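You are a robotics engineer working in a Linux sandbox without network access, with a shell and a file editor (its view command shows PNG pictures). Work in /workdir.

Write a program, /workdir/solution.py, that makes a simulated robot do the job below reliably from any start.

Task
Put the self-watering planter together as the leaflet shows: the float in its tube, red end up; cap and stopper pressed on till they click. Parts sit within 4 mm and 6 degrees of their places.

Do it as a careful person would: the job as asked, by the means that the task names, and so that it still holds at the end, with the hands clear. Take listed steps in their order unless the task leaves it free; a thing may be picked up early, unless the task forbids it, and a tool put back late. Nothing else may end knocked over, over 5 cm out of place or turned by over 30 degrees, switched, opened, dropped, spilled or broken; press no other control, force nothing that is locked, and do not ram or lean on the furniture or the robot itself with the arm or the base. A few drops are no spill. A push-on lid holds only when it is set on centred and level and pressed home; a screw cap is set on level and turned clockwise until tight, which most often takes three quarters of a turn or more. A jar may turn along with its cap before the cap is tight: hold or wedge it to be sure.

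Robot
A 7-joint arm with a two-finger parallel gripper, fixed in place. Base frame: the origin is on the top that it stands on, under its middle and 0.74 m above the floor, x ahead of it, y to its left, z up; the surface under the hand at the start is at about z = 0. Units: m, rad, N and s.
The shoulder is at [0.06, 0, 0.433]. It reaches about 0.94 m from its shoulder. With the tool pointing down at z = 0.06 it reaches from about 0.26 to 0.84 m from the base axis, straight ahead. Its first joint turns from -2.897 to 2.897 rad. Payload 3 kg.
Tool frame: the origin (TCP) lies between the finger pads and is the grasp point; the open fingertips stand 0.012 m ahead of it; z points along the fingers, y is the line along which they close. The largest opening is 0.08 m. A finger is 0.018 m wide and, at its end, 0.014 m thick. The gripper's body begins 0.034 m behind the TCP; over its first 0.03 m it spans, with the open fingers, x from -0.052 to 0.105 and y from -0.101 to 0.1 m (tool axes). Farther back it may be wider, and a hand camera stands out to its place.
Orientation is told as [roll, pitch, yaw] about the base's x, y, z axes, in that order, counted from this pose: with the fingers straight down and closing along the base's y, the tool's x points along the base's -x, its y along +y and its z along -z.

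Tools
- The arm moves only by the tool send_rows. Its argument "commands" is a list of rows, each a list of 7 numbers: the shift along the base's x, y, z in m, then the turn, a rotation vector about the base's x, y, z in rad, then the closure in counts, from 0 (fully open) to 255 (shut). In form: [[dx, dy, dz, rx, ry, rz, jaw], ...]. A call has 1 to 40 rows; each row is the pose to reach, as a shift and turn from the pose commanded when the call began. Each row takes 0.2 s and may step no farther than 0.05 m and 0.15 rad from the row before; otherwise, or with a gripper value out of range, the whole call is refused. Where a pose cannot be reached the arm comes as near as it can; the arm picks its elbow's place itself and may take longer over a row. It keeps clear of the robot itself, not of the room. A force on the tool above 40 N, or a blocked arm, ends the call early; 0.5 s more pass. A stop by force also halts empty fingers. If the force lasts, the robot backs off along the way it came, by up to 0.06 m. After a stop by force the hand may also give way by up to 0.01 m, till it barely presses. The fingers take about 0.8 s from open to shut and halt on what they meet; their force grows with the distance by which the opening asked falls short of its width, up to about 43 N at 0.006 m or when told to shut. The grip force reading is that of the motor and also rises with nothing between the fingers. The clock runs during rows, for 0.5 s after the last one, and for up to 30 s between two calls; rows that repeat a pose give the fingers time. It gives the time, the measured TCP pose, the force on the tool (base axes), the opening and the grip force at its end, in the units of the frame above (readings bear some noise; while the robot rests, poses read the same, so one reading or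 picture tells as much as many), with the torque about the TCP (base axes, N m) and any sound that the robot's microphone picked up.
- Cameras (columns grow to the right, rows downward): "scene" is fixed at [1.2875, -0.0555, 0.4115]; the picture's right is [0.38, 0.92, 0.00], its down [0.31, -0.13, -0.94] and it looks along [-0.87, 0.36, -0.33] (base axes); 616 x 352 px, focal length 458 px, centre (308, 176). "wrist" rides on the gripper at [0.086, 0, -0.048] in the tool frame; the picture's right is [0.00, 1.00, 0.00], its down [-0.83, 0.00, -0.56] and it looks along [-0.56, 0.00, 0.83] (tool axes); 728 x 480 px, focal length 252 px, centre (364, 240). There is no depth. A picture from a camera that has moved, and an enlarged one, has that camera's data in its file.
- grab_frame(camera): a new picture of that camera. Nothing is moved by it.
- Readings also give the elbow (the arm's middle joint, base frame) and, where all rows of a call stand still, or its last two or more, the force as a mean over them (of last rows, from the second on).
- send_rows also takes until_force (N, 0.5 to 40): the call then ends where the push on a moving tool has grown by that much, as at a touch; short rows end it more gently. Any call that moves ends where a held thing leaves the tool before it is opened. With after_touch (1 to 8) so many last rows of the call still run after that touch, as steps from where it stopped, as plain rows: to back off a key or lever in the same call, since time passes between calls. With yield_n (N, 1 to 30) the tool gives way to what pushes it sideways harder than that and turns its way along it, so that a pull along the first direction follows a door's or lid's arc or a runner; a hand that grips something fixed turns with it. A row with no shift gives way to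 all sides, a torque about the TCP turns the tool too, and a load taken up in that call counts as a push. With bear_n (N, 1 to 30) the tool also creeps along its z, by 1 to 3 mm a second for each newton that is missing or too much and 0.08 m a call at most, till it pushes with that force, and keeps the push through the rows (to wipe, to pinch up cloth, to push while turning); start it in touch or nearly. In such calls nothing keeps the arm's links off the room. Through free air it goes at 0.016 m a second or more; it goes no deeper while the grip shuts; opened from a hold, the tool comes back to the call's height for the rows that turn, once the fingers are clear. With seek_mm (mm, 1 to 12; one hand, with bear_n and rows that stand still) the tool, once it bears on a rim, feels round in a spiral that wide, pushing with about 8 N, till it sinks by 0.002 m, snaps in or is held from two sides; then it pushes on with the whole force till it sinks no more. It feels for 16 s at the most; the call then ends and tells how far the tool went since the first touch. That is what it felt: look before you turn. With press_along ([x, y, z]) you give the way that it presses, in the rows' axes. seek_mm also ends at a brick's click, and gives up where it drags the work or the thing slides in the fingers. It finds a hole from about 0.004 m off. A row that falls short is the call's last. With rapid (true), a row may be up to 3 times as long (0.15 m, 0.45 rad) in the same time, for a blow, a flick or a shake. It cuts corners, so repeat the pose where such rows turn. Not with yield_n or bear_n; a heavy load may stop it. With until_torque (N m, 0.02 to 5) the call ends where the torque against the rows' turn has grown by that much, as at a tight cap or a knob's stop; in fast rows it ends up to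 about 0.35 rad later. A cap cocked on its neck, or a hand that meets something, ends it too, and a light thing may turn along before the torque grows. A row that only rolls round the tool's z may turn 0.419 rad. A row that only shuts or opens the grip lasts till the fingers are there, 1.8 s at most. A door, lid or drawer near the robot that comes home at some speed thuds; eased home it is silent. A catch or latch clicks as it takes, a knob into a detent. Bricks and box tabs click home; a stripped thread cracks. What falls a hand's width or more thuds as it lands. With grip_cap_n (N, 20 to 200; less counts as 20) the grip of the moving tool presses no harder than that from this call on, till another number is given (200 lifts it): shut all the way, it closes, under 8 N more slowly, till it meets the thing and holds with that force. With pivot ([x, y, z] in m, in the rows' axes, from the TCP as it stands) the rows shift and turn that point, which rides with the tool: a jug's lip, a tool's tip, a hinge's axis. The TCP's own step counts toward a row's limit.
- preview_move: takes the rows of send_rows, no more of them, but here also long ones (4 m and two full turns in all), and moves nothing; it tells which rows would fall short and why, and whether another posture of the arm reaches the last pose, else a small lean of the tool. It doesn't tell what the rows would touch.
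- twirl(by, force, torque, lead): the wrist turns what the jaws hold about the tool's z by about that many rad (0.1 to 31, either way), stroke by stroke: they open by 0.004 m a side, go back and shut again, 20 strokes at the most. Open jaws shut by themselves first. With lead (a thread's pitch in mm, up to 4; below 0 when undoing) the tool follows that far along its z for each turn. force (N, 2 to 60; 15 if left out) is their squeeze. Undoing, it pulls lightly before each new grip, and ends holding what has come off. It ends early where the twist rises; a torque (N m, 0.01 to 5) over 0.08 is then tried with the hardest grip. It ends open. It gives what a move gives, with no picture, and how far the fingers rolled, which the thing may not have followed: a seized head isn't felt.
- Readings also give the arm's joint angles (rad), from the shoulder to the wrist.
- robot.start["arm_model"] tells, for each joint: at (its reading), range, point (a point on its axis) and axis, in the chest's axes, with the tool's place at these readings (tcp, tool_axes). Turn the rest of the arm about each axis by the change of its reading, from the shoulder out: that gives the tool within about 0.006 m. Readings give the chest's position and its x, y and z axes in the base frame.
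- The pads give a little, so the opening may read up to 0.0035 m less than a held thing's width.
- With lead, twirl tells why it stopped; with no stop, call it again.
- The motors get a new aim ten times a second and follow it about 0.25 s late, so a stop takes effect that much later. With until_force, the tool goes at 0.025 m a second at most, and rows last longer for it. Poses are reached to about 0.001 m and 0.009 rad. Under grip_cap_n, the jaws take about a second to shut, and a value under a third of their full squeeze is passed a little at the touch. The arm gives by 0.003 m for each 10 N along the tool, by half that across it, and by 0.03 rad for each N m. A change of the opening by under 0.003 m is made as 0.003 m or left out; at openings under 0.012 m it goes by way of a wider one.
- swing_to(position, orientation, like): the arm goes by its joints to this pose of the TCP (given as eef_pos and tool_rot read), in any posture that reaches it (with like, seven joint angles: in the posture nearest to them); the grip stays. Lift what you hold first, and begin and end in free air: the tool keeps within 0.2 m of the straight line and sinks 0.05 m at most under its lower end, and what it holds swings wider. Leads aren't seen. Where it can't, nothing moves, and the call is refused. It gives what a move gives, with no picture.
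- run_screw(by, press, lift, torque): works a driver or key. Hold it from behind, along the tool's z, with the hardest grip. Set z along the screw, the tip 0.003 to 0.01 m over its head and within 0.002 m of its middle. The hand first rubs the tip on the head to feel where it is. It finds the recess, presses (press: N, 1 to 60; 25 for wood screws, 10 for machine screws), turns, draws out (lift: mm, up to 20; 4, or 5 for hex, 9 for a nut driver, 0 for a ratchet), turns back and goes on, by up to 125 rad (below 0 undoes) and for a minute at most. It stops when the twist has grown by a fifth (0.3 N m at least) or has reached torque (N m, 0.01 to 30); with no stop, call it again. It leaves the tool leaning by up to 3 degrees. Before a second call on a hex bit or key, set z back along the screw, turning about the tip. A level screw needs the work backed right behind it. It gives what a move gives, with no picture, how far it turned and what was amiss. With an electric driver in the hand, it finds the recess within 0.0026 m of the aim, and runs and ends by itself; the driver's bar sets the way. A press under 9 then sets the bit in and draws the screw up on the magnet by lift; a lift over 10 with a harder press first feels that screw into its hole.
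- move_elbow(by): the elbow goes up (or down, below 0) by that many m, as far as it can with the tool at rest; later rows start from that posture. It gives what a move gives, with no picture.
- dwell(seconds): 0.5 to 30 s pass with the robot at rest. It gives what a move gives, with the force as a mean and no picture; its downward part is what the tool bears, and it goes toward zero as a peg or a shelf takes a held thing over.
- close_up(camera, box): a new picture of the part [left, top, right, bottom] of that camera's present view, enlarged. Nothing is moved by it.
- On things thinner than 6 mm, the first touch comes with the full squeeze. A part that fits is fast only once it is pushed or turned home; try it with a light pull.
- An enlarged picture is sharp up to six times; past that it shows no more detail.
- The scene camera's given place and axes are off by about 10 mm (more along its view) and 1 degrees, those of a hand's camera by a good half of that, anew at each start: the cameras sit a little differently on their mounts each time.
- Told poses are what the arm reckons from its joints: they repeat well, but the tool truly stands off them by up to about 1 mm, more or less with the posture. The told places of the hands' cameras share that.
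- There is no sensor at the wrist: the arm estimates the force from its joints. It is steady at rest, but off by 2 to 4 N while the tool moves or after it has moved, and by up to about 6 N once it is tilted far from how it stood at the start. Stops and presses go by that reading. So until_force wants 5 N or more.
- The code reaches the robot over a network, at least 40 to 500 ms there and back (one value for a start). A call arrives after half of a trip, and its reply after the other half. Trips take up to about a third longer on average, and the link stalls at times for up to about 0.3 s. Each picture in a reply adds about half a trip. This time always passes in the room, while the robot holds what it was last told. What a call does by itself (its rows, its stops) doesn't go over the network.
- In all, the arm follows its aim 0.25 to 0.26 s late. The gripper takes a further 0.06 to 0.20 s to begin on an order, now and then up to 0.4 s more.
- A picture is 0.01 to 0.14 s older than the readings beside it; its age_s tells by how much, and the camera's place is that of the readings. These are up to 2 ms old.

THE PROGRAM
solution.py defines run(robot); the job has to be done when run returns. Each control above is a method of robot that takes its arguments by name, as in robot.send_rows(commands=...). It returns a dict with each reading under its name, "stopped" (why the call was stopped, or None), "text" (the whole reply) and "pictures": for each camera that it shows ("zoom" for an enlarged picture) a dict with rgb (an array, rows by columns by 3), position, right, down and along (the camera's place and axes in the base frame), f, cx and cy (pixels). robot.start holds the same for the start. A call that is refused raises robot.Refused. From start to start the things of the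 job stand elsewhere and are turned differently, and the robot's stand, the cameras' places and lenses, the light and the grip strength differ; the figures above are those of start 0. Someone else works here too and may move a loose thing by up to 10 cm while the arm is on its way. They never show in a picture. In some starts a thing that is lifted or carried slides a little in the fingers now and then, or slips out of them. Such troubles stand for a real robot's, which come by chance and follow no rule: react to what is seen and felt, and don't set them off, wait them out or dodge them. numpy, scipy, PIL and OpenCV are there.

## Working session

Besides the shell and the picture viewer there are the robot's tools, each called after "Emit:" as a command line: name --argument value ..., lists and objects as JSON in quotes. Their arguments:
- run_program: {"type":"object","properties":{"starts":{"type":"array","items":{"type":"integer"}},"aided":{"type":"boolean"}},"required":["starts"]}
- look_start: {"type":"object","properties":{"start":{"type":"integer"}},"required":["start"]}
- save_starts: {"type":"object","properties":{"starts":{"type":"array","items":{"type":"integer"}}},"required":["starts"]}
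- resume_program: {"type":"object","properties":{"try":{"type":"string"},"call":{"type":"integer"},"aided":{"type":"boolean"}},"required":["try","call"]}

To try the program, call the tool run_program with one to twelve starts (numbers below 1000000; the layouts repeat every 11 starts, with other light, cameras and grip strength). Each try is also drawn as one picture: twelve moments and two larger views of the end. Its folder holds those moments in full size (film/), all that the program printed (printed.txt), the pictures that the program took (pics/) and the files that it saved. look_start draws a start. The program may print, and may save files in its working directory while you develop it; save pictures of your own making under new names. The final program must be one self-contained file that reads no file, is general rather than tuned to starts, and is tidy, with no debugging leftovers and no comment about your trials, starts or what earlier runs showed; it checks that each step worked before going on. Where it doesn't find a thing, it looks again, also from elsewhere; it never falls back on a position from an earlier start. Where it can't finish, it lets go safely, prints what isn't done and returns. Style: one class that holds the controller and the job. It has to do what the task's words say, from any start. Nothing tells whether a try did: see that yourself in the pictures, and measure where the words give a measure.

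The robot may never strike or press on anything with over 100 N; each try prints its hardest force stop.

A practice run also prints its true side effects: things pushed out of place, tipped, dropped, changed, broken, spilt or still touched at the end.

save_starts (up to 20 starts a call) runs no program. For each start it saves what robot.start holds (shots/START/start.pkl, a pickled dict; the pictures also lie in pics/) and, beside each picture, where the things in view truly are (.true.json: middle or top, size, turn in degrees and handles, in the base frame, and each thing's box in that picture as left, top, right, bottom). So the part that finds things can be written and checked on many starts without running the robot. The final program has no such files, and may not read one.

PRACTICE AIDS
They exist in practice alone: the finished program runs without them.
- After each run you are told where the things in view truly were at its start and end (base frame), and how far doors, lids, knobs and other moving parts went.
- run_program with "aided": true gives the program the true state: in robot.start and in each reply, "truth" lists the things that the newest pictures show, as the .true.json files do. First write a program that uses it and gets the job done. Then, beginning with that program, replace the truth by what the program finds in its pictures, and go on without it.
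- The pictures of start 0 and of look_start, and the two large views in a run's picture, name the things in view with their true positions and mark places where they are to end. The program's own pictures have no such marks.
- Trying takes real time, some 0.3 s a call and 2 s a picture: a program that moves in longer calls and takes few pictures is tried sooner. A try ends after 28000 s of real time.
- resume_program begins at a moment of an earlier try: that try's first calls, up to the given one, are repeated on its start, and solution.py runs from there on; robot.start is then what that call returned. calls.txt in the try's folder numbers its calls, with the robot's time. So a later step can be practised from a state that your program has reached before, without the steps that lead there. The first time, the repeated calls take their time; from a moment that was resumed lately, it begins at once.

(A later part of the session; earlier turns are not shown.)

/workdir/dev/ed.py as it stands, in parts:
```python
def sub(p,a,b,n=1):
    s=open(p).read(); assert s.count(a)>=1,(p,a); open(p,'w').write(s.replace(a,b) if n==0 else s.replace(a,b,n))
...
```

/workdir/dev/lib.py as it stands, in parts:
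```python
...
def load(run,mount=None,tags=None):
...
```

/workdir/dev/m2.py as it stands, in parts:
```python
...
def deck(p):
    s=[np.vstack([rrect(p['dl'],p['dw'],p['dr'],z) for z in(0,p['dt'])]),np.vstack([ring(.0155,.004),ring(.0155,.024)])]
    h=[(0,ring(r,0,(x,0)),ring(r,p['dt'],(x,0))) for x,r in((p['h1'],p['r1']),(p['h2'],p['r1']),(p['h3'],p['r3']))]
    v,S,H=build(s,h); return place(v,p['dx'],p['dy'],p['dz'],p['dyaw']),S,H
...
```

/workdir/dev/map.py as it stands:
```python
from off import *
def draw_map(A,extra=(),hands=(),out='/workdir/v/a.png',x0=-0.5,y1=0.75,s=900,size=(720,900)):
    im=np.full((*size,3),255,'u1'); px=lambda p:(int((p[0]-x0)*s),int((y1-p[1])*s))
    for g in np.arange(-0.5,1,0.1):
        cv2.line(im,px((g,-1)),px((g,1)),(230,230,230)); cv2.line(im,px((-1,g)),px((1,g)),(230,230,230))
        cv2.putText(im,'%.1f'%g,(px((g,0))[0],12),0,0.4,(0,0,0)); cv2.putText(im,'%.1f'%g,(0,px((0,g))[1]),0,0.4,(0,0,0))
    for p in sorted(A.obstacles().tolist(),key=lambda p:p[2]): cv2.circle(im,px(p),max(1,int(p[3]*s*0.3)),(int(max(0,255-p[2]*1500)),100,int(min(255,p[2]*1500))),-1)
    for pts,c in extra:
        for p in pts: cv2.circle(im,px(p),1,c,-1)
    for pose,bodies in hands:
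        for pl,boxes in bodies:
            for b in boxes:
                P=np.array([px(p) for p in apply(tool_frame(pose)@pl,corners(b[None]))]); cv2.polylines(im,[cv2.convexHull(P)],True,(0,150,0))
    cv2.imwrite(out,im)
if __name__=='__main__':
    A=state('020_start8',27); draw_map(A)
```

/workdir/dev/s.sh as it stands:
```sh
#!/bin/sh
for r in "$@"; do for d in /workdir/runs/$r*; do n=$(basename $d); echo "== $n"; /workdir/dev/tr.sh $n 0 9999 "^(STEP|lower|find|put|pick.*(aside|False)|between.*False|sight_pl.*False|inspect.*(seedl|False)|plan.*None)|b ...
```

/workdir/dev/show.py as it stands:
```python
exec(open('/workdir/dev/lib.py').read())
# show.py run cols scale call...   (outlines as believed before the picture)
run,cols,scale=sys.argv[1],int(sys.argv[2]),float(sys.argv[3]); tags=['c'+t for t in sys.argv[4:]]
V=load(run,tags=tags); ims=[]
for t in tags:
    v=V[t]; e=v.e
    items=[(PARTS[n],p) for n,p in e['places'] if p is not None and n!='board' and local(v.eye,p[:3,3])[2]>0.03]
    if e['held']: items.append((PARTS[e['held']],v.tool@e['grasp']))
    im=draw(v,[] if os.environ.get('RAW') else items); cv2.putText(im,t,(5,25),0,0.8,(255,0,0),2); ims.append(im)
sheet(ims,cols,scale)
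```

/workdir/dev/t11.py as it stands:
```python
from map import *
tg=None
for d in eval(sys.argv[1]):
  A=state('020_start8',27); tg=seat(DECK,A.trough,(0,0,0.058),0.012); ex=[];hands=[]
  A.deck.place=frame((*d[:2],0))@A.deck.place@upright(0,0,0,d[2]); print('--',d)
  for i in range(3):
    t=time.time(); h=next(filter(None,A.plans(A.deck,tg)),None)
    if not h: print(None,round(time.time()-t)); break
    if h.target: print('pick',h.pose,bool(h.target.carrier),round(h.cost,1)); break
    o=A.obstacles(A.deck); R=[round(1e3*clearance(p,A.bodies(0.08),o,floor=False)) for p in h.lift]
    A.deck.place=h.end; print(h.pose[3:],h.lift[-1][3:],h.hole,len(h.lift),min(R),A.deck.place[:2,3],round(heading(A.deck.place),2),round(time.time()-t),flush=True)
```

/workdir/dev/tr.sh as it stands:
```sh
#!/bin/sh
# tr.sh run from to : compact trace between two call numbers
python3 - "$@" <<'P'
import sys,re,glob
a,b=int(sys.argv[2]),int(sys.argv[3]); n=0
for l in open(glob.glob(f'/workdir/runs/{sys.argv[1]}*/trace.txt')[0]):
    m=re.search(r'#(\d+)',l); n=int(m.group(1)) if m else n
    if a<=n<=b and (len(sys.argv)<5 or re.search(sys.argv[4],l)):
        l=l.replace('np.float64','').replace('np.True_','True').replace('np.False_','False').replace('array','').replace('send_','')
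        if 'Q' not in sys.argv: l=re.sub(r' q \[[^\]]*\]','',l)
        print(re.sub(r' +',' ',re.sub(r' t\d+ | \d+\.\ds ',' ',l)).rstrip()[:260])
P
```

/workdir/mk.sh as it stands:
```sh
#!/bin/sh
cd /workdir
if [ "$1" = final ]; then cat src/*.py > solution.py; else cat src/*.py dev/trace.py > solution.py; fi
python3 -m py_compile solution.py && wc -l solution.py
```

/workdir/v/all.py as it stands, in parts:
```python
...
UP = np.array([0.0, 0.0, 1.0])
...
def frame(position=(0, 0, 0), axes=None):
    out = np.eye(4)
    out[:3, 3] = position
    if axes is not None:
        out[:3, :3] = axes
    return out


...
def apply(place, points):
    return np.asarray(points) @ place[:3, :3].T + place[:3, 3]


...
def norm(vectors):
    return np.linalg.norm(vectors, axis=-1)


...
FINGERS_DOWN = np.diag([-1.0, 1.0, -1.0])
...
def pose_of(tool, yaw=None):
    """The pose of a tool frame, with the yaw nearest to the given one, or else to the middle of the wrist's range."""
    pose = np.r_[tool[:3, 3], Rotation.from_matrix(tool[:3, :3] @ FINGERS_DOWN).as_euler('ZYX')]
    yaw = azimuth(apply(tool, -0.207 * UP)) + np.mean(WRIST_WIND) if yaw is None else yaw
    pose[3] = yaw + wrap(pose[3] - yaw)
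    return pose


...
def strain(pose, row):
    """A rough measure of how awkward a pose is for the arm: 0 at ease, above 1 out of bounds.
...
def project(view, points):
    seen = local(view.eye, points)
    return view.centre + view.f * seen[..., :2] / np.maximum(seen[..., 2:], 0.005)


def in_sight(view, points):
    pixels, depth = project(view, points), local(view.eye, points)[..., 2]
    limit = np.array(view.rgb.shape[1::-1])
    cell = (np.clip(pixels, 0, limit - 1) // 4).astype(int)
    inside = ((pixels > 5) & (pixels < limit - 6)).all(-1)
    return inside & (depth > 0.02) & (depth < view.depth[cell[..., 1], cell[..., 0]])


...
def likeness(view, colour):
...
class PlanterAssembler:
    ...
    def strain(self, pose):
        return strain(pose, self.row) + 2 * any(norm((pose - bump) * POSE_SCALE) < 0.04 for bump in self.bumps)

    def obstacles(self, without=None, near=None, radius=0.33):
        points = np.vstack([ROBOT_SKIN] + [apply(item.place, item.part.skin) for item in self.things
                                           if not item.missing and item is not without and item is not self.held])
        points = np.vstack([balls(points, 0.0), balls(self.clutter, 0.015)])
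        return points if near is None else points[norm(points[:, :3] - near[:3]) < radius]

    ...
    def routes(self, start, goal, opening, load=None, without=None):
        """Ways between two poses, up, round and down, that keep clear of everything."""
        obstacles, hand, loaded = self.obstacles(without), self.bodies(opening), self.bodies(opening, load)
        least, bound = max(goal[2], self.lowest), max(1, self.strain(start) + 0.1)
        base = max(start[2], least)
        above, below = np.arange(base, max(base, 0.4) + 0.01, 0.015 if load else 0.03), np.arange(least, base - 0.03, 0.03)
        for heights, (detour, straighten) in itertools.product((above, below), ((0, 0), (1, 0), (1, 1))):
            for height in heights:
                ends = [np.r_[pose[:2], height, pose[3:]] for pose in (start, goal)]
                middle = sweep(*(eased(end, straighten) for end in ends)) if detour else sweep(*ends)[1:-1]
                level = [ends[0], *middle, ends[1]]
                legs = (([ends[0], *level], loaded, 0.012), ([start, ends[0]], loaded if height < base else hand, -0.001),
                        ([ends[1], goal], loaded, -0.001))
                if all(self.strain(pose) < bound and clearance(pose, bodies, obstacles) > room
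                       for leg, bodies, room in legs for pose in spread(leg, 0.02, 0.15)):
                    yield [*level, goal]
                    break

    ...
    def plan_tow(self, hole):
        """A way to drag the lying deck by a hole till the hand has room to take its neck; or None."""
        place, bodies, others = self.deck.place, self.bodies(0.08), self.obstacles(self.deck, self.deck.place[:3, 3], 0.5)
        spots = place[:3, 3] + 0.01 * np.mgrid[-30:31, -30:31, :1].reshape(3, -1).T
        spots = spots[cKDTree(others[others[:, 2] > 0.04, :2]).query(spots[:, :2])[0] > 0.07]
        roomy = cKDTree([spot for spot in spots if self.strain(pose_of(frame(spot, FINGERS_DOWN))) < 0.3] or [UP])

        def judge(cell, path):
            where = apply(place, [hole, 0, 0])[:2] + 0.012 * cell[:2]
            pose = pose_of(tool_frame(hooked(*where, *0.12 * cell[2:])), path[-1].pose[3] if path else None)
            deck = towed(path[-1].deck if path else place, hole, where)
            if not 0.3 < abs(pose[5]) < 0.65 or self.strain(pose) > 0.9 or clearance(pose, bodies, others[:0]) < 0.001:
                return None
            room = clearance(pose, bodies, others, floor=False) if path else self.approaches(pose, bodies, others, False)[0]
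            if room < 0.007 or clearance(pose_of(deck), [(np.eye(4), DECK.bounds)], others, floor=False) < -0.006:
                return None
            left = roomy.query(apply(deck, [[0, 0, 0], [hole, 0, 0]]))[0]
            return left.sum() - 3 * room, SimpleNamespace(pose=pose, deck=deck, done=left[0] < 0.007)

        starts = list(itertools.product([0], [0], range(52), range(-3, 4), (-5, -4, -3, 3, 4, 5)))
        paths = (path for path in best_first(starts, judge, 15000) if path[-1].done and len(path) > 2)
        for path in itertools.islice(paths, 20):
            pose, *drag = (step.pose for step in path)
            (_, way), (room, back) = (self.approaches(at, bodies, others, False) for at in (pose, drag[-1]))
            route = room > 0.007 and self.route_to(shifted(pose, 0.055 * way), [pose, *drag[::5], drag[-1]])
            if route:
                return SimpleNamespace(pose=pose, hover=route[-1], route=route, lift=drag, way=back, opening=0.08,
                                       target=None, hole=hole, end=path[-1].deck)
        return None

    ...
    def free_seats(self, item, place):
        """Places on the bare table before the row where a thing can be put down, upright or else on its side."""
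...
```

View /workdir/runs/026_start8/pics/000_scene.png

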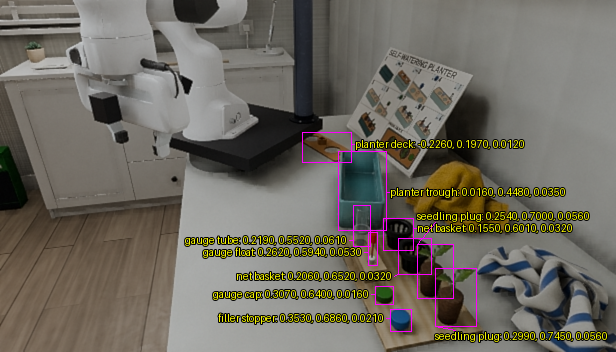

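View /workdir/runs/025_start8/film.png

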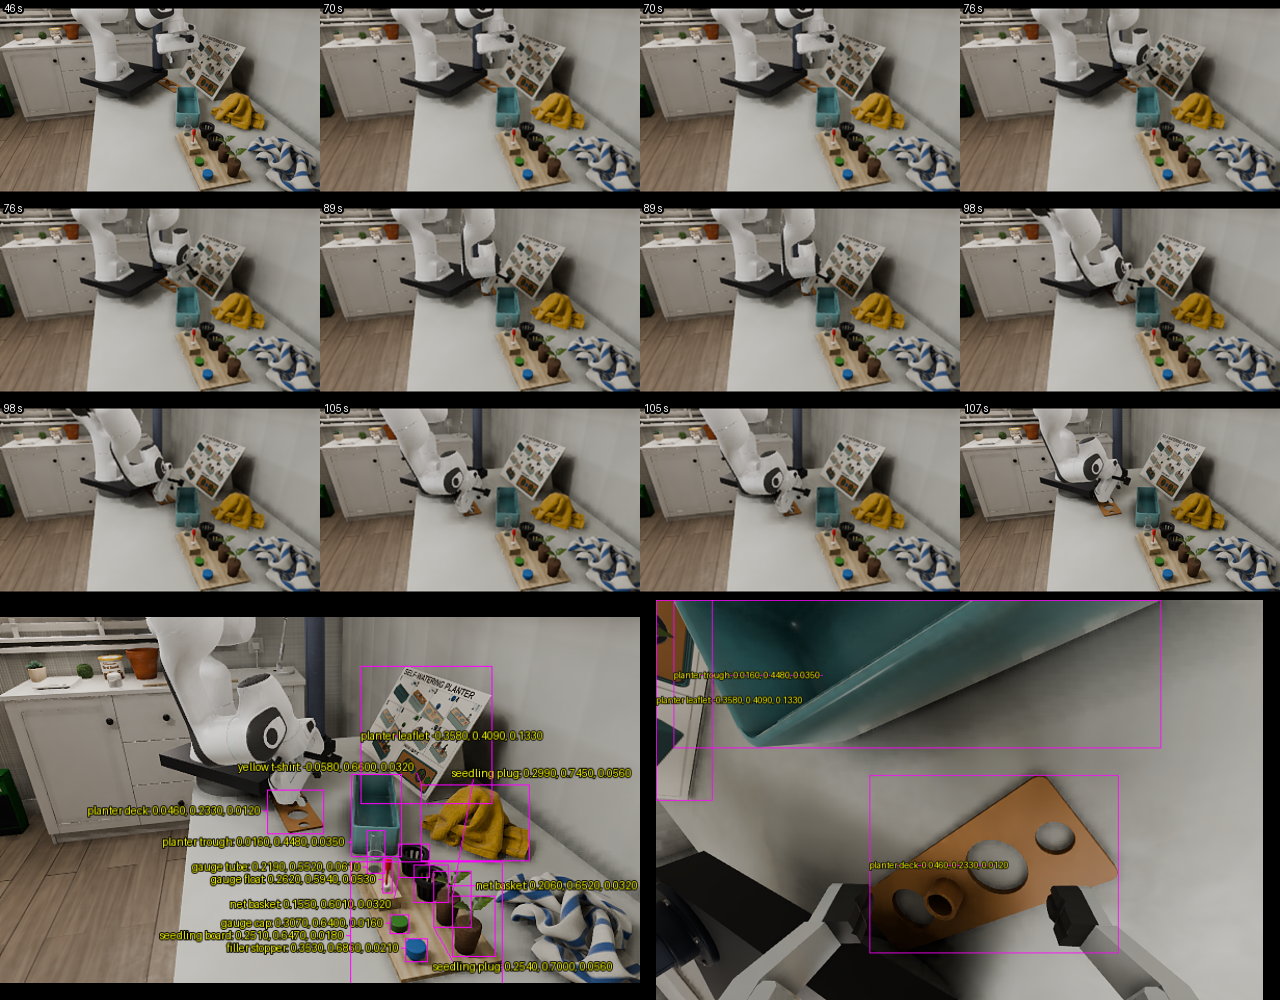

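```bash
cd /workdir; cat dev/ed.py; cat > /tmp/e.py <<'EOF'
exec(open('dev/ed.py').read())
sub(D,'''        for heights, (detour, straighten) in itertools.product((above, below), ((0, 0), (1, 0), (1, 1))):
''','''        ceiling = next((z for z in np.arange(start[2], 0.5, 0.02)
                        if self.strain(np.r_[start[:2], z + 0.02, start[3:]]) >= bound), np.inf)
        for heights, (detour, straighten) in itertools.product((above, below), ((0, 0), (1, 0), (1, 1))):
''')
sub(D,'''                level = [ends[0], *middle, ends[1]]
''','''                ends[0][2] = min(height, ceiling)
                level = [ends[0], *middle, ends[1]]
''')
sub(D,'''        """A way to drag the lying deck by a hole till the hand has room to take its neck; or None."""
        place, bodies, others = self.deck.place, self.bodies(0.08), self.obstacles(self.deck, self.deck.place[:3, 3], 0.5)
        spots = place[:3, 3] + 0.01 * np.mgrid[-30:31, -30:31, :1].reshape(3, -1).T
        spots = spots[cKDTree(others[others[:, 2] > 0.04, :2]).query(spots[:, :2])[0] > 0.07]
        roomy = cKDTree([spot for spot in spots if self.strain(pose_of(frame(spot, FINGERS_DOWN))) < 0.3] or [UP])
''','''        """A way to drag the lying deck by a hole to a free place, where the hand has room to take its neck; or None."""
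        place, bodies, others = self.deck.place, self.bodies(0.08), self.obstacles(self.deck)
        goals = np.reshape([target.offset[:2, 3] for target in self.free_seats(self.deck, place)], (-1, 2))
''')
sub(D,'''            left = roomy.query(apply(deck, [[0, 0, 0], [hole, 0, 0]]))[0]
            return left.sum() - 3 * room, SimpleNamespace(pose=pose, deck=deck, done=left[0] < 0.007)
''','''            left = norm(goals - where).min(initial=9)
            return left - 2 * room, SimpleNamespace(pose=pose, deck=deck, done=left < 0.04)
''')
EOF
python3 /tmp/e.py; ./mk.sh; time python3 dev/t11.py "[(0,0,0),(0.02,0,0.1),(-0.02,0.02,-0.2)]"
```

```text
def sub(p,a,b,n=1):
    s=open(p).read(); assert s.count(a)>=1,(p,a); open(p,'w').write(s.replace(a,b) if n==0 else s.replace(a,b,n))
def between(p,a,b,new):
    s=open(p).read(); i=s.index(a); j=s.index(b,i); open(p,'w').write(s[:i]+new+s[j:])
A,B,C,D=('/workdir/src/a_geometry.py','/workdir/src/b_parts.py','/workdir/src/c_vision.py','/workdir/src/d_job.py'); T='/workdir/dev/trace.py'
1632 solution.py
-- (0, 0, 0)
[ 4.32 -0.24 -0.36] [ 4.56  0.36 -0.36] 0.108 56 9 [0.136 0.355] 0.33 18
pick [0.136 0.355 0.02  2.556 0.    0.   ] True 1.5
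-- (0.02, 0, 0.1)
[ 4.44 -0.24 -0.36] [ 4.68  0.24 -0.36] 0.108 65 7 [0.134 0.37 ] 0.34 14
pick [0.134 0.37  0.02  2.437 0.    0.   ] True 1.5
-- (-0.02, 0.02, -0.2)
[ 4.44 -0.24 -0.48] [ 4.56  0.24 -0.48] 0.108 58 7 [0.146 0.353] 0.32 19
pick [0.146 0.353 0.02  2.678 0.    0.   ] True 1.5
real	1m15.709s
user	1m15.721s
sys	0m0.096s
```

Emit:
resume_program --try "020_start8" --call 27 --aided true

```text
start 8: the program ran to its end; ended at 407 s after 206 calls; force stops 0; side effects: none; picture: runs/027_start8/film.png
truly, at the start (base frame, m): planter trough middle [0.016, 0.448, 0.035], turned 28.0 degrees; planter deck middle [-0.226, 0.197, 0.012], turned 66.0 degrees; gauge tube middle [0.219, 0.552, 0.061], turned 45.0 degrees; gauge float middle [0.262, 0.594, 0.053], turned 45.0 degrees; net basket middle [0.155, 0.601, 0.032], turned 45.0 degrees; seedling plug middle [0.254, 0.7, 0.056], turned 45.0 degrees; net basket middle [0.206, 0.652, 0.032], turned 45.0 degrees; seedling plug middle [0.299, 0.745, 0.056], turned 45.0 degrees; filler stopper middle [0.353, 0.686, 0.021], turned 45.0 degrees; gauge cap middle [0.307, 0.64, 0.016], turned 45.0 degrees
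truly, at the end (base frame, m): planter trough middle [0.016, 0.449, 0.035], turned 28.0 degrees; planter deck middle [0.017, 0.448, 0.07], turned 28.0 degrees; gauge tube middle [0.282, 0.386, 0.015], turned 75.0 degrees; gauge float middle [0.261, 0.594, 0.053], turned 44.0 degrees; net basket middle [0.155, 0.601, 0.032], turned 45.0 degrees; seedling plug middle [0.254, 0.7, 0.056], turned 45.0 degrees; net basket middle [0.206, 0.652, 0.032], turned 45.0 degrees; seedling plug middle [0.299, 0.745, 0.056], turned 45.0 degrees; filler stopper middle [0.017, 0.448, 0.084], turned 35.0 degrees; gauge cap middle [0.307, 0.64, 0.016], turned 45.0 degrees; yellow t-shirt middle [-0.058, 0.66, 0.032], its own corners (two of the hem, then the upper outer ends) [[0.001, 0.608, 0.001], [-0.056, 0.652, 0.001], [-0.024, 0.765, 0.001], [-0.074, 0.567, 0.001]], the middle of its top edge [-0.102, 0.735, 0.005], 20% lying open; seedling board middle [0.251, 0.647, 0.018], turned 45.0 degrees
Not done: the tube is not in its place, nor is what follows it in the leaflet.
```

```bash
cd /workdir; grep -v off runs/027_start8/trace.txt | cut -c1-190 | awk '/STEP.*tube/{f=1} f' | head -70; dev/s.sh 027
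```

```text
STEP #145 tube
plan #146 6.0s ('tube', (array([0.22 , 0.551, 0.1  , 2.094, 0.   , 0.   ]), 0.04, array([0., 0., 1.]), np.float64(0.86)))
   #147 t279 send_ [0.017 0.447 0.167] [ 2.05 -0.36 -0.  ] gap 0.0409 F [-0.6, 0.6, -0.2] q [ 0.8  0.5  0.6  2.5 -1.7  0.   1. ]    
   #148 t282 send_ [0.22  0.551 0.155] [2.09 0.   0.  ] gap 0.0409 F [-2.2, -1.0, 0.8] q [ 0.5  0.8  0.8  2.1 -0.8  0.7 -0.3]    
refresh #149 0.1s ['cap', 'float', 'tube', 'basket', 'basket', 'seedling', 'seedling']
   #150 t283 send_ [0.218 0.551 0.155] [ 2.09 -0.    0.  ] gap 0.0409 F [-1.2, -0.6, 0.8] q [ 0.5  0.8  0.8  2.1 -0.8  0.7 -0.3]    
   #151 t286 send_ [0.219 0.551 0.1  ] [2.09 0.   0.  ] gap 0.0409 F [-1.3, 0.0, 1.8] q [ 0.6  0.9  0.7  2.  -0.9  0.6 -0.2] 7   
between_fingers #152 0.1s (np.True_, 'tube@[0.219 0.551 0.061] err[-0.1 -0.9  0. ] tilt0.0/0')
   #153 t288 send_ [0.219 0.551 0.1  ] [2.09 0.   0.  ] gap 0.0217 F [-1.3, 0.1, 1.7] q [ 0.6  0.9  0.7  2.  -0.9  0.6 -0.2]    
   #154 t289 send_ [0.219 0.551 0.135] [2.09 0.   0.  ] gap 0.0217 F [-0.8, 0.6, 0.3] q [ 0.5  0.8  0.7  2.  -0.9  0.7 -0.2]    
pick #154 6.2s (True, 'tube', '')
   #156 t291 send_ [0.219 0.551 0.18 ] [ 2.1 -0.  -0. ] gap 0.0 F [-1.6, 0.1, -0.5] q [ 0.5  0.7  0.8  2.1 -0.8  0.7 -0.3]   row 4: the held thing left the tool 
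insert #156 0.6s (False, 'tube')
   #158 t294 send_ [0.016 0.508 0.243] [1.57 0.4  0.  ] gap 0.0 F [-1.9, -0.5, 1.2] q [ 0.8  0.6  0.9  2.  -0.4  1.2  0.4]    
find_planter #159 0.4s (True, 'trough@[0.017 0.446 0.035] err[ 1.3 -2.6  0. ] dyaw-0.3 tilt0.0/0')
   #161 t297 send_ [0.218 0.613 0.223] [ 1.57  0.4  -0.  ] gap 0.0 F [-1.7, 0.7, 1.3] q [ 0.8  0.9  0.7  1.4 -0.6  1.4  0.1]    
   #164 t304 send_ [0.181 0.536 0.198] [3.14 0.   0.  ] gap 0.0 F [-2.2, 0.9, 0.7] q [ 0.3  0.7  1.   2.2 -0.9  0.8 -1.2]    
   #167 t306 send_ [0.243 0.466 0.223] [ 3.14  0.4  -0.  ] gap 0.0 F [-1.7, -0.4, 1.0] q [ 0.2  0.4  1.   2.4 -1.2  0.8 -1. ]    
   #170 t310 send_ [0.256 0.65  0.222] [-3.14  0.4   0.  ] gap 0.0 F [-0.8, -2.0, 1.6] q [ 0.7  0.8  0.8  1.7 -1.2  1.1 -1.1]    
   #173 t314 send_ [0.059 0.452 0.223] [3.14 0.4  0.  ] gap 0.0 F [-0.8, 1.1, 0.8] q [ 0.5  0.4  1.2  2.4 -1.1  0.9 -0.7]    
   #176 t320 send_ [0.238 0.539 0.186] [1.57 0.2  0.  ] gap 0.0 F [-1.2, 0.7, 0.2] q [ 0.5  0.7  0.8  2.  -0.7  1.   0.1]    
   #179 t323 send_ [0.116 0.675 0.223] [2.1 0.4 0. ] gap 0.0 F [-2.4, -0.6, 1.5] q [ 1.1  1.   0.7  1.2 -0.8  1.5 -0.2]    
   #182 t330 send_ [0.058 0.527 0.251] [-2.62  0.2  -0.  ] gap 0.0 F [-0.5, -0.3, 0.6] q [ 0.4  0.7  1.3  2.3 -1.1  0.9 -1.3]    
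   #185 t334 send_ [0.35  0.337 0.222] [-2.62  0.4   0.  ] gap 0.0 F [-1.8, -0.7, 0.9] q [-0.6  0.5  1.3  2.6 -1.7  0.5 -1.5]    
   #188 t338 send_ [0.448 0.521 0.223] [-2.62  0.4   0.  ] gap 0.0 F [-0.8, -1.1, 0.7] q [-0.   0.9  1.   2.  -1.5  0.8 -1.8]    
   #191 t343 send_ [0.176 0.311 0.223] [ 2.35  0.4  -0.  ] gap 0.0 F [-1.7, 0.4, 0.1] q [-0.4  0.4  1.7  2.7 -0.9  1.  -0.3]    
find #192 11.4s (False, 'tube@[0.219 0.552 0.141] err[-63.2 165.8 126.1] tilt0.4/86')
pick #192 11.4s (False, 'tube', '')
   #194 t347 send_ [0.175 0.595 0.223] [2.36 0.4  0.  ] gap 0.0 F [-2.8, -0.9, 0.2] q [ 0.7  0.9  0.9  1.7 -1.   1.4 -0.4]    
   #197 t353 send_ [0.161 0.538 0.198] [0.79 0.   0.  ] gap 0.0 F [-1.3, 0.5, 0.9] q [ 0.5  0.6  0.9  2.2 -0.7  0.7  1.1]    
   #200 t356 send_ [0.347 0.511 0.223] [0.79 0.4  0.  ] gap 0.0 F [-1.6, 0.8, -0.8] q [ 0.3  0.8  0.9  1.7 -0.5  1.3  0.6]    
   #203 t361 send_ [0.377 0.636 0.223] [-0.26  0.4  -0.01] gap 0.0 F [-1.2, -0.9, -0.4] q [ 0.5  1.   0.7  1.4 -0.2  1.1  1.4]    
   #206 t366 send_ [0.321 0.614 0.187] [1.31 0.2  0.  ] gap 0.0 F [-1.6, -0.1, -0.3] q [ 0.6  1.   0.8  1.5 -0.7  1.2  0.2]    
   #209 t369 send_ [0.135 0.511 0.223] [ 1.31  0.4  -0.  ] gap 0.0 F [-2.2, 0.7, 0.6] q [ 0.5  0.7  1.   2.  -0.6  1.2  0.5]    
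   #212 t375 send_ [0.048 0.403 0.251] [2.88 0.   0.  ] gap 0.0 F [-1.4, 0.7, 0.5] q [-0.1  0.7  1.6  2.6 -1.   0.8 -0.6]    
   #215 t378 send_ [0.089 0.638 0.223] [2.88 0.4  0.  ] gap 0.0 F [-1.0, -0.2, 0.8] q [ 0.9  0.9  0.9  1.7 -1.1  1.3 -0.7]    
   #218 t385 send_ [0.088 0.536 0.252] [ 1.31 -0.    0.  ] gap 0.0 F [-0.6, -0.2, 0.2] q [ 0.4  0.5  1.1  2.2 -0.7  0.8  0.7]    
   #221 t389 send_ [0.418 0.427 0.223] [ 1.31  0.4  -0.  ] gap 0.0 F [-2.3, 0.3, 1.8] q [ 0.2  0.7  0.9  1.8 -0.7  1.3  0. ]    
   #224 t395 send_ [0.532 0.415 0.187] [2.88 0.2  0.  ] gap 0.0 F [-1.7, -0.1, 0.1] q [-0.1  0.9  0.9  1.9 -1.2  0.9 -1.4]    
   #227 t398 send_ [0.442 0.568 0.223] [2.88 0.41 0.  ] gap 0.0 F [-1.5, -1.2, 1.5] q [ 0.3  0.9  0.9  1.7 -1.3  1.1 -1.1]    
   #230 t402 send_ [0.176 0.311 0.223] [ 2.36  0.4  -0.  ] gap 0.0 F [-2.4, -0.3, 1.7] q [-0.5  0.3  1.8  2.7 -0.9  0.9 -0.4]    
find #231 11.4s (False, 'tube@[0.219 0.552 0.141] err[-63.2 165.8 126.1] tilt0.4/86')
pick #231 11.4s (False, 'tube', '')
   #233 t407 send_ [0.047 0.5   0.283] [1.04 0.4  0.  ] gap 0.0 F [-3.1, 0.3, 1.4] q [-0.7 -0.4  2.2  2.1  0.5  1.3  0.1]    
== 027_start8
 #27deck: plan #27 deck None find #61  deck err[ 0.2 -1.3 0. ] dyaw-0.1 plan #61 deck None find #109  deck err[ 0.8 -0.2 -0.2] dyaw0.4 [0.2 0.5 0.9] #126stopper: [-0.7 1.7 -2.7] #145tube: #156 [0.219 0.551 0.18 ] [ 2.1 -0. -0. ] gap 0.0 F [-1.6 0.1 -0.5] row 4: the held thing left the tool planter[ 1.3 -2.6 0. ] dyaw-0.3 find #192 False tube err[-63.2 165.8 126.1] tilt0.4/86 pick #192 False tube find #231 False tube err[-63.2 165.8 126.1] tilt0.4/86 pick #231 False tube 
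Not done: the tube is not in its place, nor is what follows it in the leaflet.
```

View /workdir/runs/027_start8/film.png

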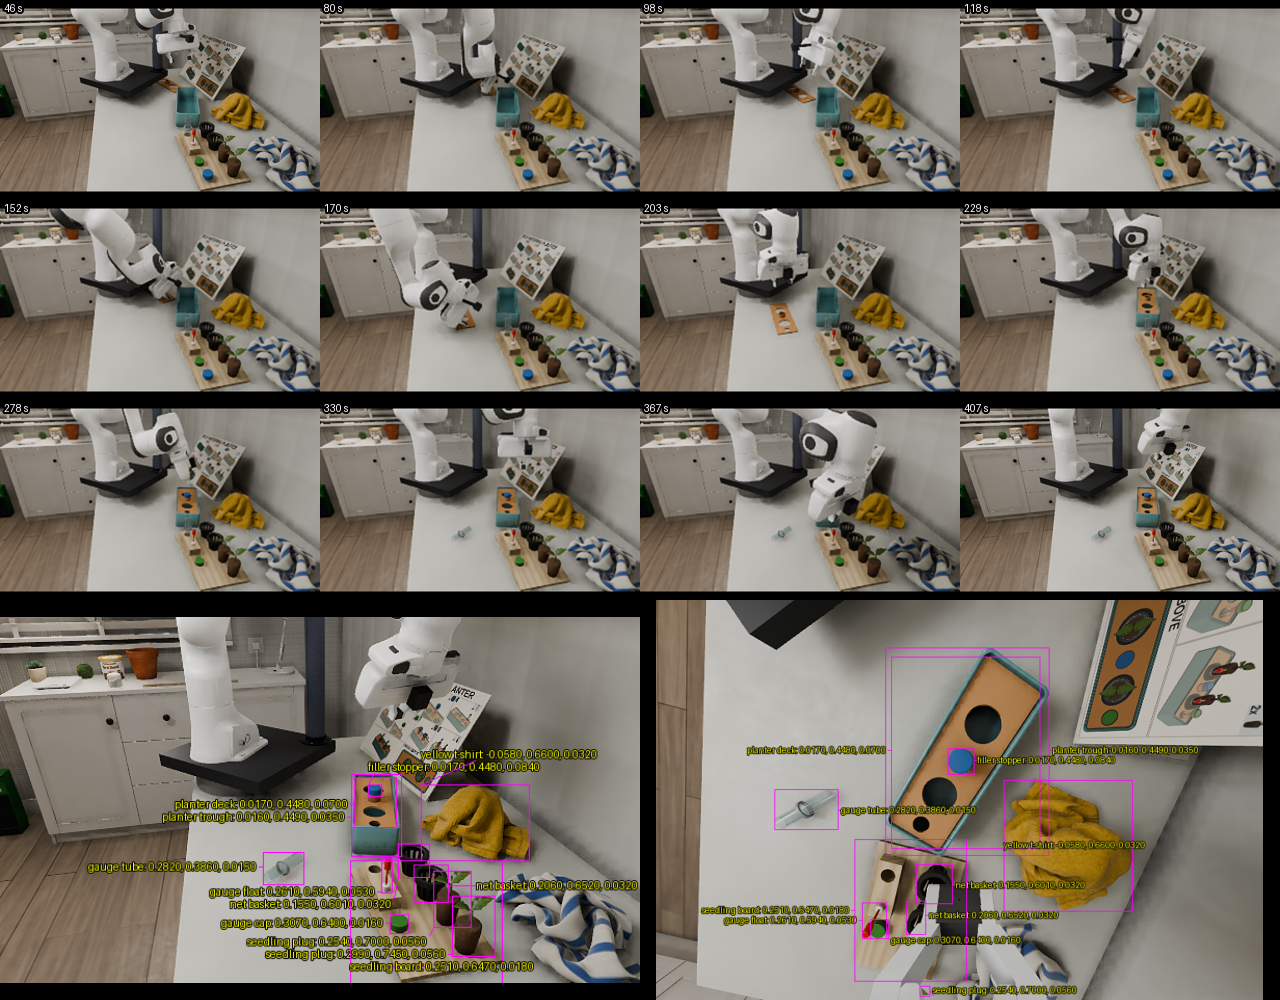

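```bash
cd /workdir; grep -v off runs/027_start8/trace.txt | cut -c1-190 | awk '/STEP.*stopper/{exit} 1' | grep -v preview | head -70; python3 dev/show.py 027_start8 3 0.6 162 168 174 180 186 192
```

```text
STEP #27 deck
plan #27 0.2s ('deck', None)
plan_tow #30 15.2s (array([-0.222,  0.316,  0.033,  4.32 , -0.24 , -0.36 ]), 56, array([ 0.196,  0.391,  0.033,  4.56 ,  0.36 , -0.36 ]), 0.108)
   #31 t62 send_ [-0.012  0.394  0.243] [-2.1  0.4 -0. ] gap 0.0799 F [-0.4, 1.3, 0.1] q [ 0.9 -0.1  0.7  2.8 -1.1  0.2 -1.5]    
   #32 t66 send_ [-0.223  0.316  0.088] [-1.96 -0.25 -0.36] gap 0.0799 F [-1.8, 0.9, 1.6] q [ 1.1  0.9  0.7  2.4 -1.6  0.1 -1.1]    
refresh #33 0.0s ['deck']
   #34 t68 send_ [-0.221  0.315  0.088] [-1.96 -0.24 -0.36] gap 0.0799 F [-2.3, 1.4, 0.4] q [ 1.1  0.9  0.7  2.4 -1.6  0.1 -1.1]    
   #35 t71 send_ [-0.222  0.316  0.033] [-1.96 -0.24 -0.36] gap 0.0799 F [-1.8, 1.1, 1.1] q [ 1.1  1.1  0.6  2.3 -1.9  0.1 -0.9] 7   
   #36 t80 send_ [-0.152  0.278  0.032] [-1.48  0.   -0.36] gap 0.0799 F [-2.4, 1.4, -0.1] q [ 1.1  1.   0.6  2.4 -2.2  0.1 -1.1] 10   
   #37 t88 send_ [-0.079  0.305  0.035] [-1.48  0.24 -0.35] gap 0.0799 F [-0.6, -0.2, -0.5] q [ 0.7  1.   0.7  2.5 -2.6  0.3 -1.1] 10  row 35: touch 
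tow #37 0.0s deck@[0.136 0.355 0.012] err[362.  158.2   0. ] dyaw-47.1 tilt0.0/0
   #38 t89 send_ [-0.079  0.305  0.035] [-1.48  0.24 -0.35] gap 0.0799 F [-0.6, -0.2, -0.6] q [ 0.7  1.   0.7  2.5 -2.6  0.3 -1.1]    
   #39 t90 send_ [-0.079  0.305  0.09 ] [-1.49  0.23 -0.35] gap 0.0799 F [-1.2, 0.2, -0.2] q [ 0.6  0.9  0.8  2.6 -2.5  0.2 -1.1]    
   #43 t98 send_ [0.082 0.385 0.222] [2.62 0.4  0.  ] gap 0.0799 F [-2.9, -1.3, 0.8] q [ 0.6  0.1  1.   2.6 -0.6  0.8 -0.5]    
   #46 t105 send_ [-0.033  0.319  0.188] [-2.09 -0.   -0.  ] gap 0.0799 F [-0.6, 0.3, -0.1] q [ 0.1  1.   1.5  2.8 -1.5  1.  -1.4]    
   #50 t111 send_ [0.177 0.314 0.223] [ 2.35  0.4  -0.  ] gap 0.0799 F [-0.5, 0.6, 0.7] q [-0.4  0.7  1.6  2.7 -1.2  1.2 -0.1]    
   #53 t114 send_ [0.191 0.497 0.223] [ 2.36  0.4  -0.  ] gap 0.0799 F [-2.6, -0.8, 1.5] q [ 0.3  0.8  1.2  2.1 -1.1  1.4 -0.2]    
   #56 t118 send_ [0.006 0.309 0.223] [2.1 0.4 0. ] gap 0.0799 F [-1.4, 0.6, 0.6] q [ 0.1  0.7  1.6  2.7 -0.9  1.2  0.4]    
   #59 t125 send_ [-0.046  0.277  0.223] [-2.17 -0.37  0.  ] gap 0.0799 F [-1.3, 0.4, 0.0] q [-0.1  0.8  1.6  2.8 -0.8  0.9 -1.8]    
   #60 t126 send_ [-0.049  0.276  0.169] [-2.1 -0.4  0. ] gap 0.0799 F [-2.9, 1.3, 0.3] q [ 0.2  0.8  1.3  2.8 -0.9  0.8 -1.8]    
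find #61 2.7s (True, 'deck@[-0.087  0.212  0.012] err[ 0.2 -1.3  0. ] dyaw-0.1 tilt0.0/0')
plan #61 2.6s ('deck', None)
plan_tow #63 11.5s (array([-0.081,  0.32 ,  0.038,  4.32 ,  0.24 , -0.48 ]), 32, array([ 0.206,  0.381,  0.038,  4.56 ,  0.24 , -0.48 ]), 0.108)
   #64 t142 send_ [-0.049  0.276  0.169] [-2.1 -0.4  0. ] gap 0.0799 F [-3.0, 1.3, 0.2] q [ 0.2  0.8  1.3  2.8 -0.9  0.8 -1.8]    
   #65 t147 send_ [-0.081  0.32   0.093] [-1.96  0.24 -0.48] gap 0.0799 F [-0.6, 1.1, 0.0] q [ 0.4  1.   0.9  2.7 -2.7  0.5 -0.7]    
refresh #66 0.0s ['deck']
   #67 t148 send_ [-0.08   0.32   0.094] [-1.96  0.24 -0.48] gap 0.0799 F [-1.5, 0.4, -0.4] q [ 0.4  1.   0.9  2.7 -2.7  0.5 -0.7]    
   #68 t152 send_ [-0.081  0.32   0.038] [-1.96  0.24 -0.48] gap 0.0799 F [-0.8, -0.1, 0.8] q [ 0.5  1.2  0.8  2.6 -2.8  0.5 -0.7] 7   
   #69 t161 send_ [0.082 0.309 0.039] [-1.72  0.24 -0.48] gap 0.0797 F [-3.4, 1.1, 3.7] q [ 0.2  1.1  0.6  2.4 -2.5  0.  -1.6] 10   
   #70 t170 send_ [0.183 0.353 0.039] [-1.72  0.24 -0.47] gap 0.0797 F [-1.7, -1.7, 6.3] q [ 0.4  1.   0.3  2.2 -2.4 -0.3 -1.6] 10   
   #71 t174 send_ [0.207 0.381 0.039] [-1.73  0.24 -0.48] gap 0.0797 F [-1.2, -1.7, 6.6] q [ 0.5  1.   0.3  2.  -2.3 -0.4 -1.5] 10   
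tow #71 0.0s deck@[0.154 0.326 0.012] err[241.4 112.7   0. ] dyaw-33.9 tilt0.0/0
   #72 t174 send_ [0.207 0.381 0.039] [-1.73  0.24 -0.48] gap 0.0797 F [-1.1, -1.7, 6.6] q [ 0.5  1.   0.3  2.  -2.3 -0.4 -1.5]    
   #73 t176 send_ [0.206 0.381 0.092] [-1.73  0.24 -0.49] gap 0.0799 F [-1.5, 1.6, -1.8] q [ 0.6  0.8  0.2  2.1 -2.4 -0.5 -1.5]    
   #105 t187 send_ [0.064 0.377 0.206] [2.62 0.6  0.  ] gap 0.0799 F [-1.4, -0.2, 1.3] q [ 0.6  0.4  1.2  2.5 -0.9  1.2 -0.2]    
   #108 t193 send_ [0.182 0.325 0.184] [ 1.04  0.21 -0.  ] gap 0.0799 F [-1.4, 0.9, 1.5] q [-0.   0.2  1.2  2.7 -0.3  0.6  0.4]    
find #109 3.3s (True, 'deck@[0.169 0.301 0.012] err[ 0.8 -0.2 -0.2] dyaw0.4 tilt0.0/0')
plan #110 8.7s ('deck', (array([0.169, 0.301, 0.019, 1.613, 0.   , 0.   ]), 0.048, array([0., 0., 1.]), np.float64(1.5)))
   #111 t203 send_ [0.182 0.325 0.184] [ 1.04  0.21 -0.  ] gap 0.048 F [-1.3, 1.0, 1.6] q [-0.   0.2  1.2  2.7 -0.3  0.6  0.4]    
   #112 t207 send_ [0.168 0.3   0.074] [ 1.62 -0.01  0.  ] gap 0.048 F [-2.2, -1.1, 0.0] q [ 0.5  0.6  0.4  2.6 -1.7  0.2  0.9]    
refresh #113 0.0s ['deck']
   #114 t208 send_ [0.169 0.301 0.074] [1.61 0.   0.  ] gap 0.048 F [-2.1, -0.9, 0.3] q [ 0.5  0.6  0.4  2.6 -1.6  0.2  0.9]    
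   #115 t212 send_ [0.169 0.301 0.02 ] [ 1.61  0.   -0.  ] gap 0.048 F [-0.9, -0.4, 1.2] q [ 0.5  0.8  0.4  2.5 -1.9  0.3  1.1] 7   
between_fingers #116 0.1s (np.True_, 'deck@[0.168 0.301 0.012] err[ 0.4 -0.1 -0.2] dyaw0.3 tilt0.0/0')
   #117 t214 send_ [0.169 0.301 0.02 ] [ 1.61  0.   -0.  ] gap 0.0287 F [-0.7, -0.5, 1.1] q [ 0.5  0.8  0.4  2.5 -1.9  0.3  1.1]    
   #118 t218 send_ [0.168 0.346 0.118] [1.61 0.   0.  ] gap 0.0287 F [-2.1, -1.2, -1.2] q [ 0.4  0.5  0.6  2.7 -1.2  0.3  0.5]    
pick #118 44.6s (True, 'deck', '')
   #120 t221 send_ [0.017 0.446 0.114] [ 1.27 -0.    0.  ] gap 0.0287 F [-1.7, 0.2, -0.8] q [ 0.9  0.6  0.6  2.4 -1.   0.4  1.1]    
sight_load #121 0.0s ('deck@[0.017 0.446 0.107] err[ 0.2 -0.6  0.1] dyaw-0.0 tilt0.3/0', np.float64(0.98))
sight_planter #121 0.0s (np.True_, 'trough@[0.016 0.447 0.035] err[ 0.4 -1.9  0. ] dyaw0.0 tilt0.0/0')
   #122 t224 send_ [0.015 0.447 0.093] [ 1.27  0.   -0.01] gap 0.0287 F [-1.6, -0.1, -0.2] q [ 0.9  0.6  0.6  2.4 -1.1  0.4  1.2]    
   #123 t226 send_ [0.016 0.448 0.078] [1.27 0.   0.  ] gap 0.0287 F [-2.1, 0.2, 2.0] q [ 1.   0.7  0.5  2.4 -1.1  0.4  1.2] 6  row 11: touch 
lower #123 0.0s (True, 'deck', array([0.2, 0.5, 0.9]), 0, array([ 1.27,  0.  , -0.  ]))
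   #124 t227 send_ [0.016 0.448 0.078] [ 1.27  0.   -0.  ] gap 0.0377 F [-1.6, 0.3, 2.1] q [ 1.   0.7  0.5  2.4 -1.1  0.4  1.2]    
   #125 t229 send_ [0.016 0.447 0.148] [ 1.27  0.   -0.  ] gap 0.0377 F [-1.1, 0.1, -1.0] q [ 0.8  0.5  0.8  2.5 -0.9  0.4  1. ]    
insert #125 0.2s (True, 'deck')
inspect #126 0.1s (True, 'deck@[0.016 0.448 0.071] err[ 0.3 -0.2  0.8] dyaw-0.2 tilt0.0/0', array([0.3, 0.7, 0.8]))
```

View /workdir/v/a.png

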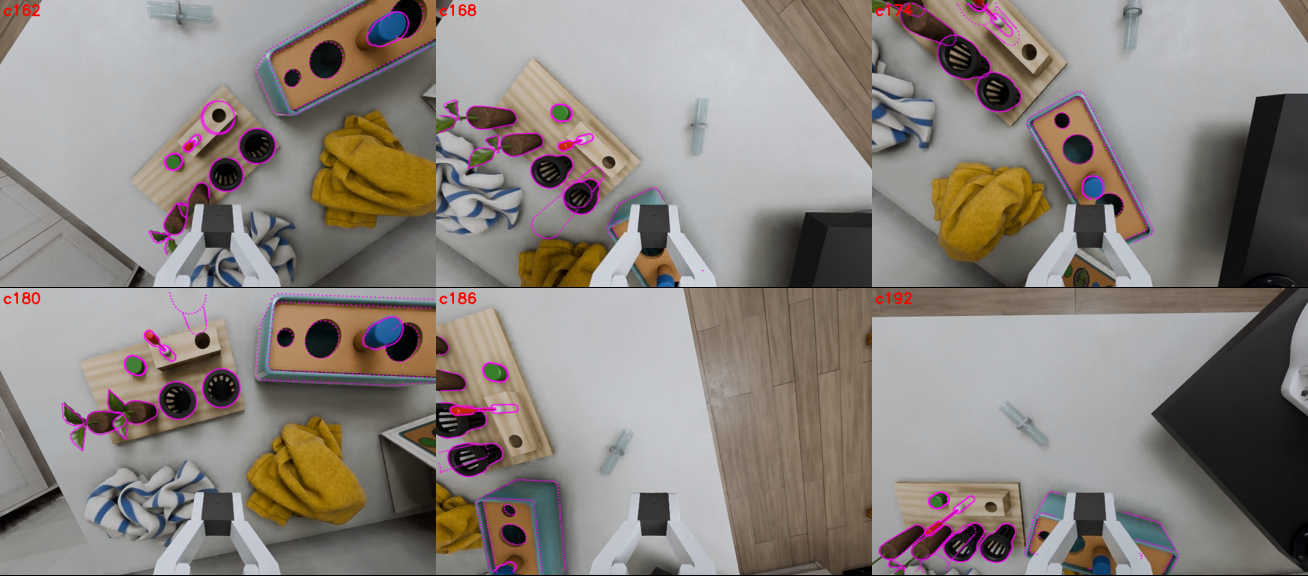

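```bash
cd /workdir; cat dev/lib.py dev/show.py; cat > dev/t17.py <<'EOF'
from lib import *
L=pickle.load(open('/workdir/runs/027_start8/log.pkl','rb'))
tiles=[]
for e in L:
    if int(e['tag'][1:])<160: continue
    v=entry_view(e) if 'entry_view' in globals() else None
    break
EOF
```

```text
import pickle,glob,sys,time,os,json
src=''.join(open(f).read() for f in sorted(glob.glob('/workdir/src/*.py')))
exec(compile(src,'/workdir/v/all.py','exec'),globals()); open('/workdir/v/all.py','w').write(src)
np.set_printoptions(precision=3,suppress=True,linewidth=170)
NAMES={'planter trough':TROUGH,'planter deck':DECK,'filler stopper':STOPPER,'gauge tube':TUBE,'gauge float':FLOAT,'gauge cap':CAP,'net basket':BASKET,'seedling plug':SEEDLING,'seedling board':BOARD}
PARTS={p.name:p for p in NAMES.values()}
def load(run,mount=None,tags=None):
    L=pickle.load(open(glob.glob(f'/workdir/runs/{run}*/log.pkl')[0],'rb')); out={}; gains=None
    for e in L:
        p=e['pics'].get('zoom') or e['pics'].get('wrist')
        if p is None or 'scene' in e['pics']: continue
        if gains is None and 'gains' not in e: gains=colour_cast(p['rgb'])
        if tags and e['tag'] not in tags: continue
        if isinstance(p['rgb'],bytes): p['rgb']=cv2.imdecode(np.frombuffer(p['rgb'],'u1'),1)
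        T=frame(e['pos'],Rotation.from_euler('xyz',e['rot']).as_matrix()@FINGERS_DOWN)
        v=screened(make_view(p,e.get('gains',gains),e['mount'] if mount is None else mount),[(T,finger_boxes(e['gap'])),(np.eye(4),[MOUNTING_PLATE,POLE])]); v.truth=e['truth']; v.tool=T; v.gap=e['gap']; v.e=e
        tag=e['tag']
        while tag in out: tag+="'"
        out[tag]=v
    return out
def true_places(v,part):
    return [upright(t['centre'][0],t['centre'][1],t['foot_top_z'][0],np.radians(t['yaw'])) for t in v.truth if NAMES.get(t['name']) is part]
def draw(v,items,im=None):
    im=np.ascontiguousarray(np.clip(v.rgb,0,255).astype('u1')) if im is None else im
    for part,place in items:
        for u in project(v,outline(v,part,place).points): cv2.circle(im,tuple(np.round(u*16).astype(int).tolist()),int(10*v.grain),(255,0,255),-1,cv2.LINE_AA,4)
    return im
def fit(i,w=728,h=480):
    s=min(w/i.shape[1],h/i.shape[0]); i=cv2.resize(i,None,fx=s,fy=s,interpolation=cv2.INTER_AREA)[:h,:w]; o=np.zeros((h,w,3),'u1'); o[:i.shape[0],:i.shape[1]]=i; return o
def sheet(ims,cols,scale=1,out='/workdir/v/a.png'):
    ims=[fit(i,int(728*scale),int(480*scale)) for i in ims]
    while len(ims)%cols: ims.append(ims[0]*0)
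    cv2.imwrite(out,np.vstack([np.hstack(ims[i:i+cols]) for i in range(0,len(ims),cols)])[:,:,::-1])
exec(open('/workdir/dev/lib.py').read())
# show.py run cols scale call...   (outlines as believed before the picture)
run,cols,scale=sys.argv[1],int(sys.argv[2]),float(sys.argv[3]); tags=['c'+t for t in sys.argv[4:]]
V=load(run,tags=tags); ims=[]
for t in tags:
    v=V[t]; e=v.e
    items=[(PARTS[n],p) for n,p in e['places'] if p is not None and n!='board' and local(v.eye,p[:3,3])[2]>0.03]
    if e['held']: items.append((PARTS[e['held']],v.tool@e['grasp']))
    im=draw(v,[] if os.environ.get('RAW') else items); cv2.putText(im,t,(5,25),0,0.8,(255,0,0),2); ims.append(im)
sheet(ims,cols,scale)
```

```bash
cd /workdir; cat > dev/t17.py <<'EOF'
from lib import *
V=load('027_start8'); tiles=[]
for t,v in V.items():
    if int(t[1:].strip("'"))<160: continue
    c=np.array([0.282,0.386,0.015]); u=project(v,c)
    if not in_sight(v,c[None])[0] or u.min()<60 or u[1]>420 or u[0]>660: continue
    x,y=u.astype(int); crop=v.rgb[y-60:y+60,x-60:x+60]; likeness(v,'smoke'); r,b,val=[m[y-60:y+60,x-60:x+60] for m in v.maps['tones']]
    col=np.vstack([crop,np.dstack([128+(b-r)*600]*3),np.dstack([128+(-r)*1000]*3)])
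    tiles.append(cv2.resize(np.clip(col,0,255).astype('u1'),None,fx=2,fy=2,interpolation=cv2.INTER_CUBIC))
    print(t,norm(v.eye[:3,3]-c).round(2),'in',r[45:75,45:75].min().round(2),b[45:75,45:75].max().round(2),'bg',np.median(r).round(3),np.median(b).round(3),np.median(val))
cv2.imwrite('/workdir/v/a.png',np.hstack(tiles[:6])[:,:,::-1])
print([t for t in v.truth if 'tube' in t['name']])
EOF
cd dev; python3 t17.py
```

```text
c168 0.29 in -0.1 0.04 bg -0.006 0.012 193.30103
c171 0.39 in -0.11 0.04 bg -0.008 0.012 193.82306
c183 0.38 in -0.11 0.04 bg -0.016 0.021 179.79883
c186 0.31 in -0.11 0.04 bg -0.006 0.011 184.3743
c192 0.31 in -0.09 0.04 bg -0.006 0.01 175.17233
c198 0.3 in -0.11 0.04 bg -0.016 0.02 197.61993
c201 0.29 in -0.11 0.04 bg -0.007 0.01 174.26843
c204 0.39 in -0.11 0.03 bg -0.006 0.011 180.78612
c210 0.33 in -0.11 0.04 bg -0.016 0.019 184.7853
c219 0.36 in -0.12 0.04 bg -0.014 0.017 192.60464
c222 0.31 in -0.1 0.04 bg -0.006 0.01 176.42378
c225 0.4 in -0.12 0.04 bg -0.011 0.01 171.8601
c228 0.39 in -0.11 0.04 bg -0.006 0.009 171.63367
c231 0.31 in -0.09 0.05 bg -0.006 0.012 197.90073
[{'name': 'gauge tube', 'centre': [0.282, 0.386, 0.015], 'size': [0.031, 0.029, 0.104], 'yaw': 75.0, 'tilt': 86, 'foot_top_z': [-0.009, 0.038]}]
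```

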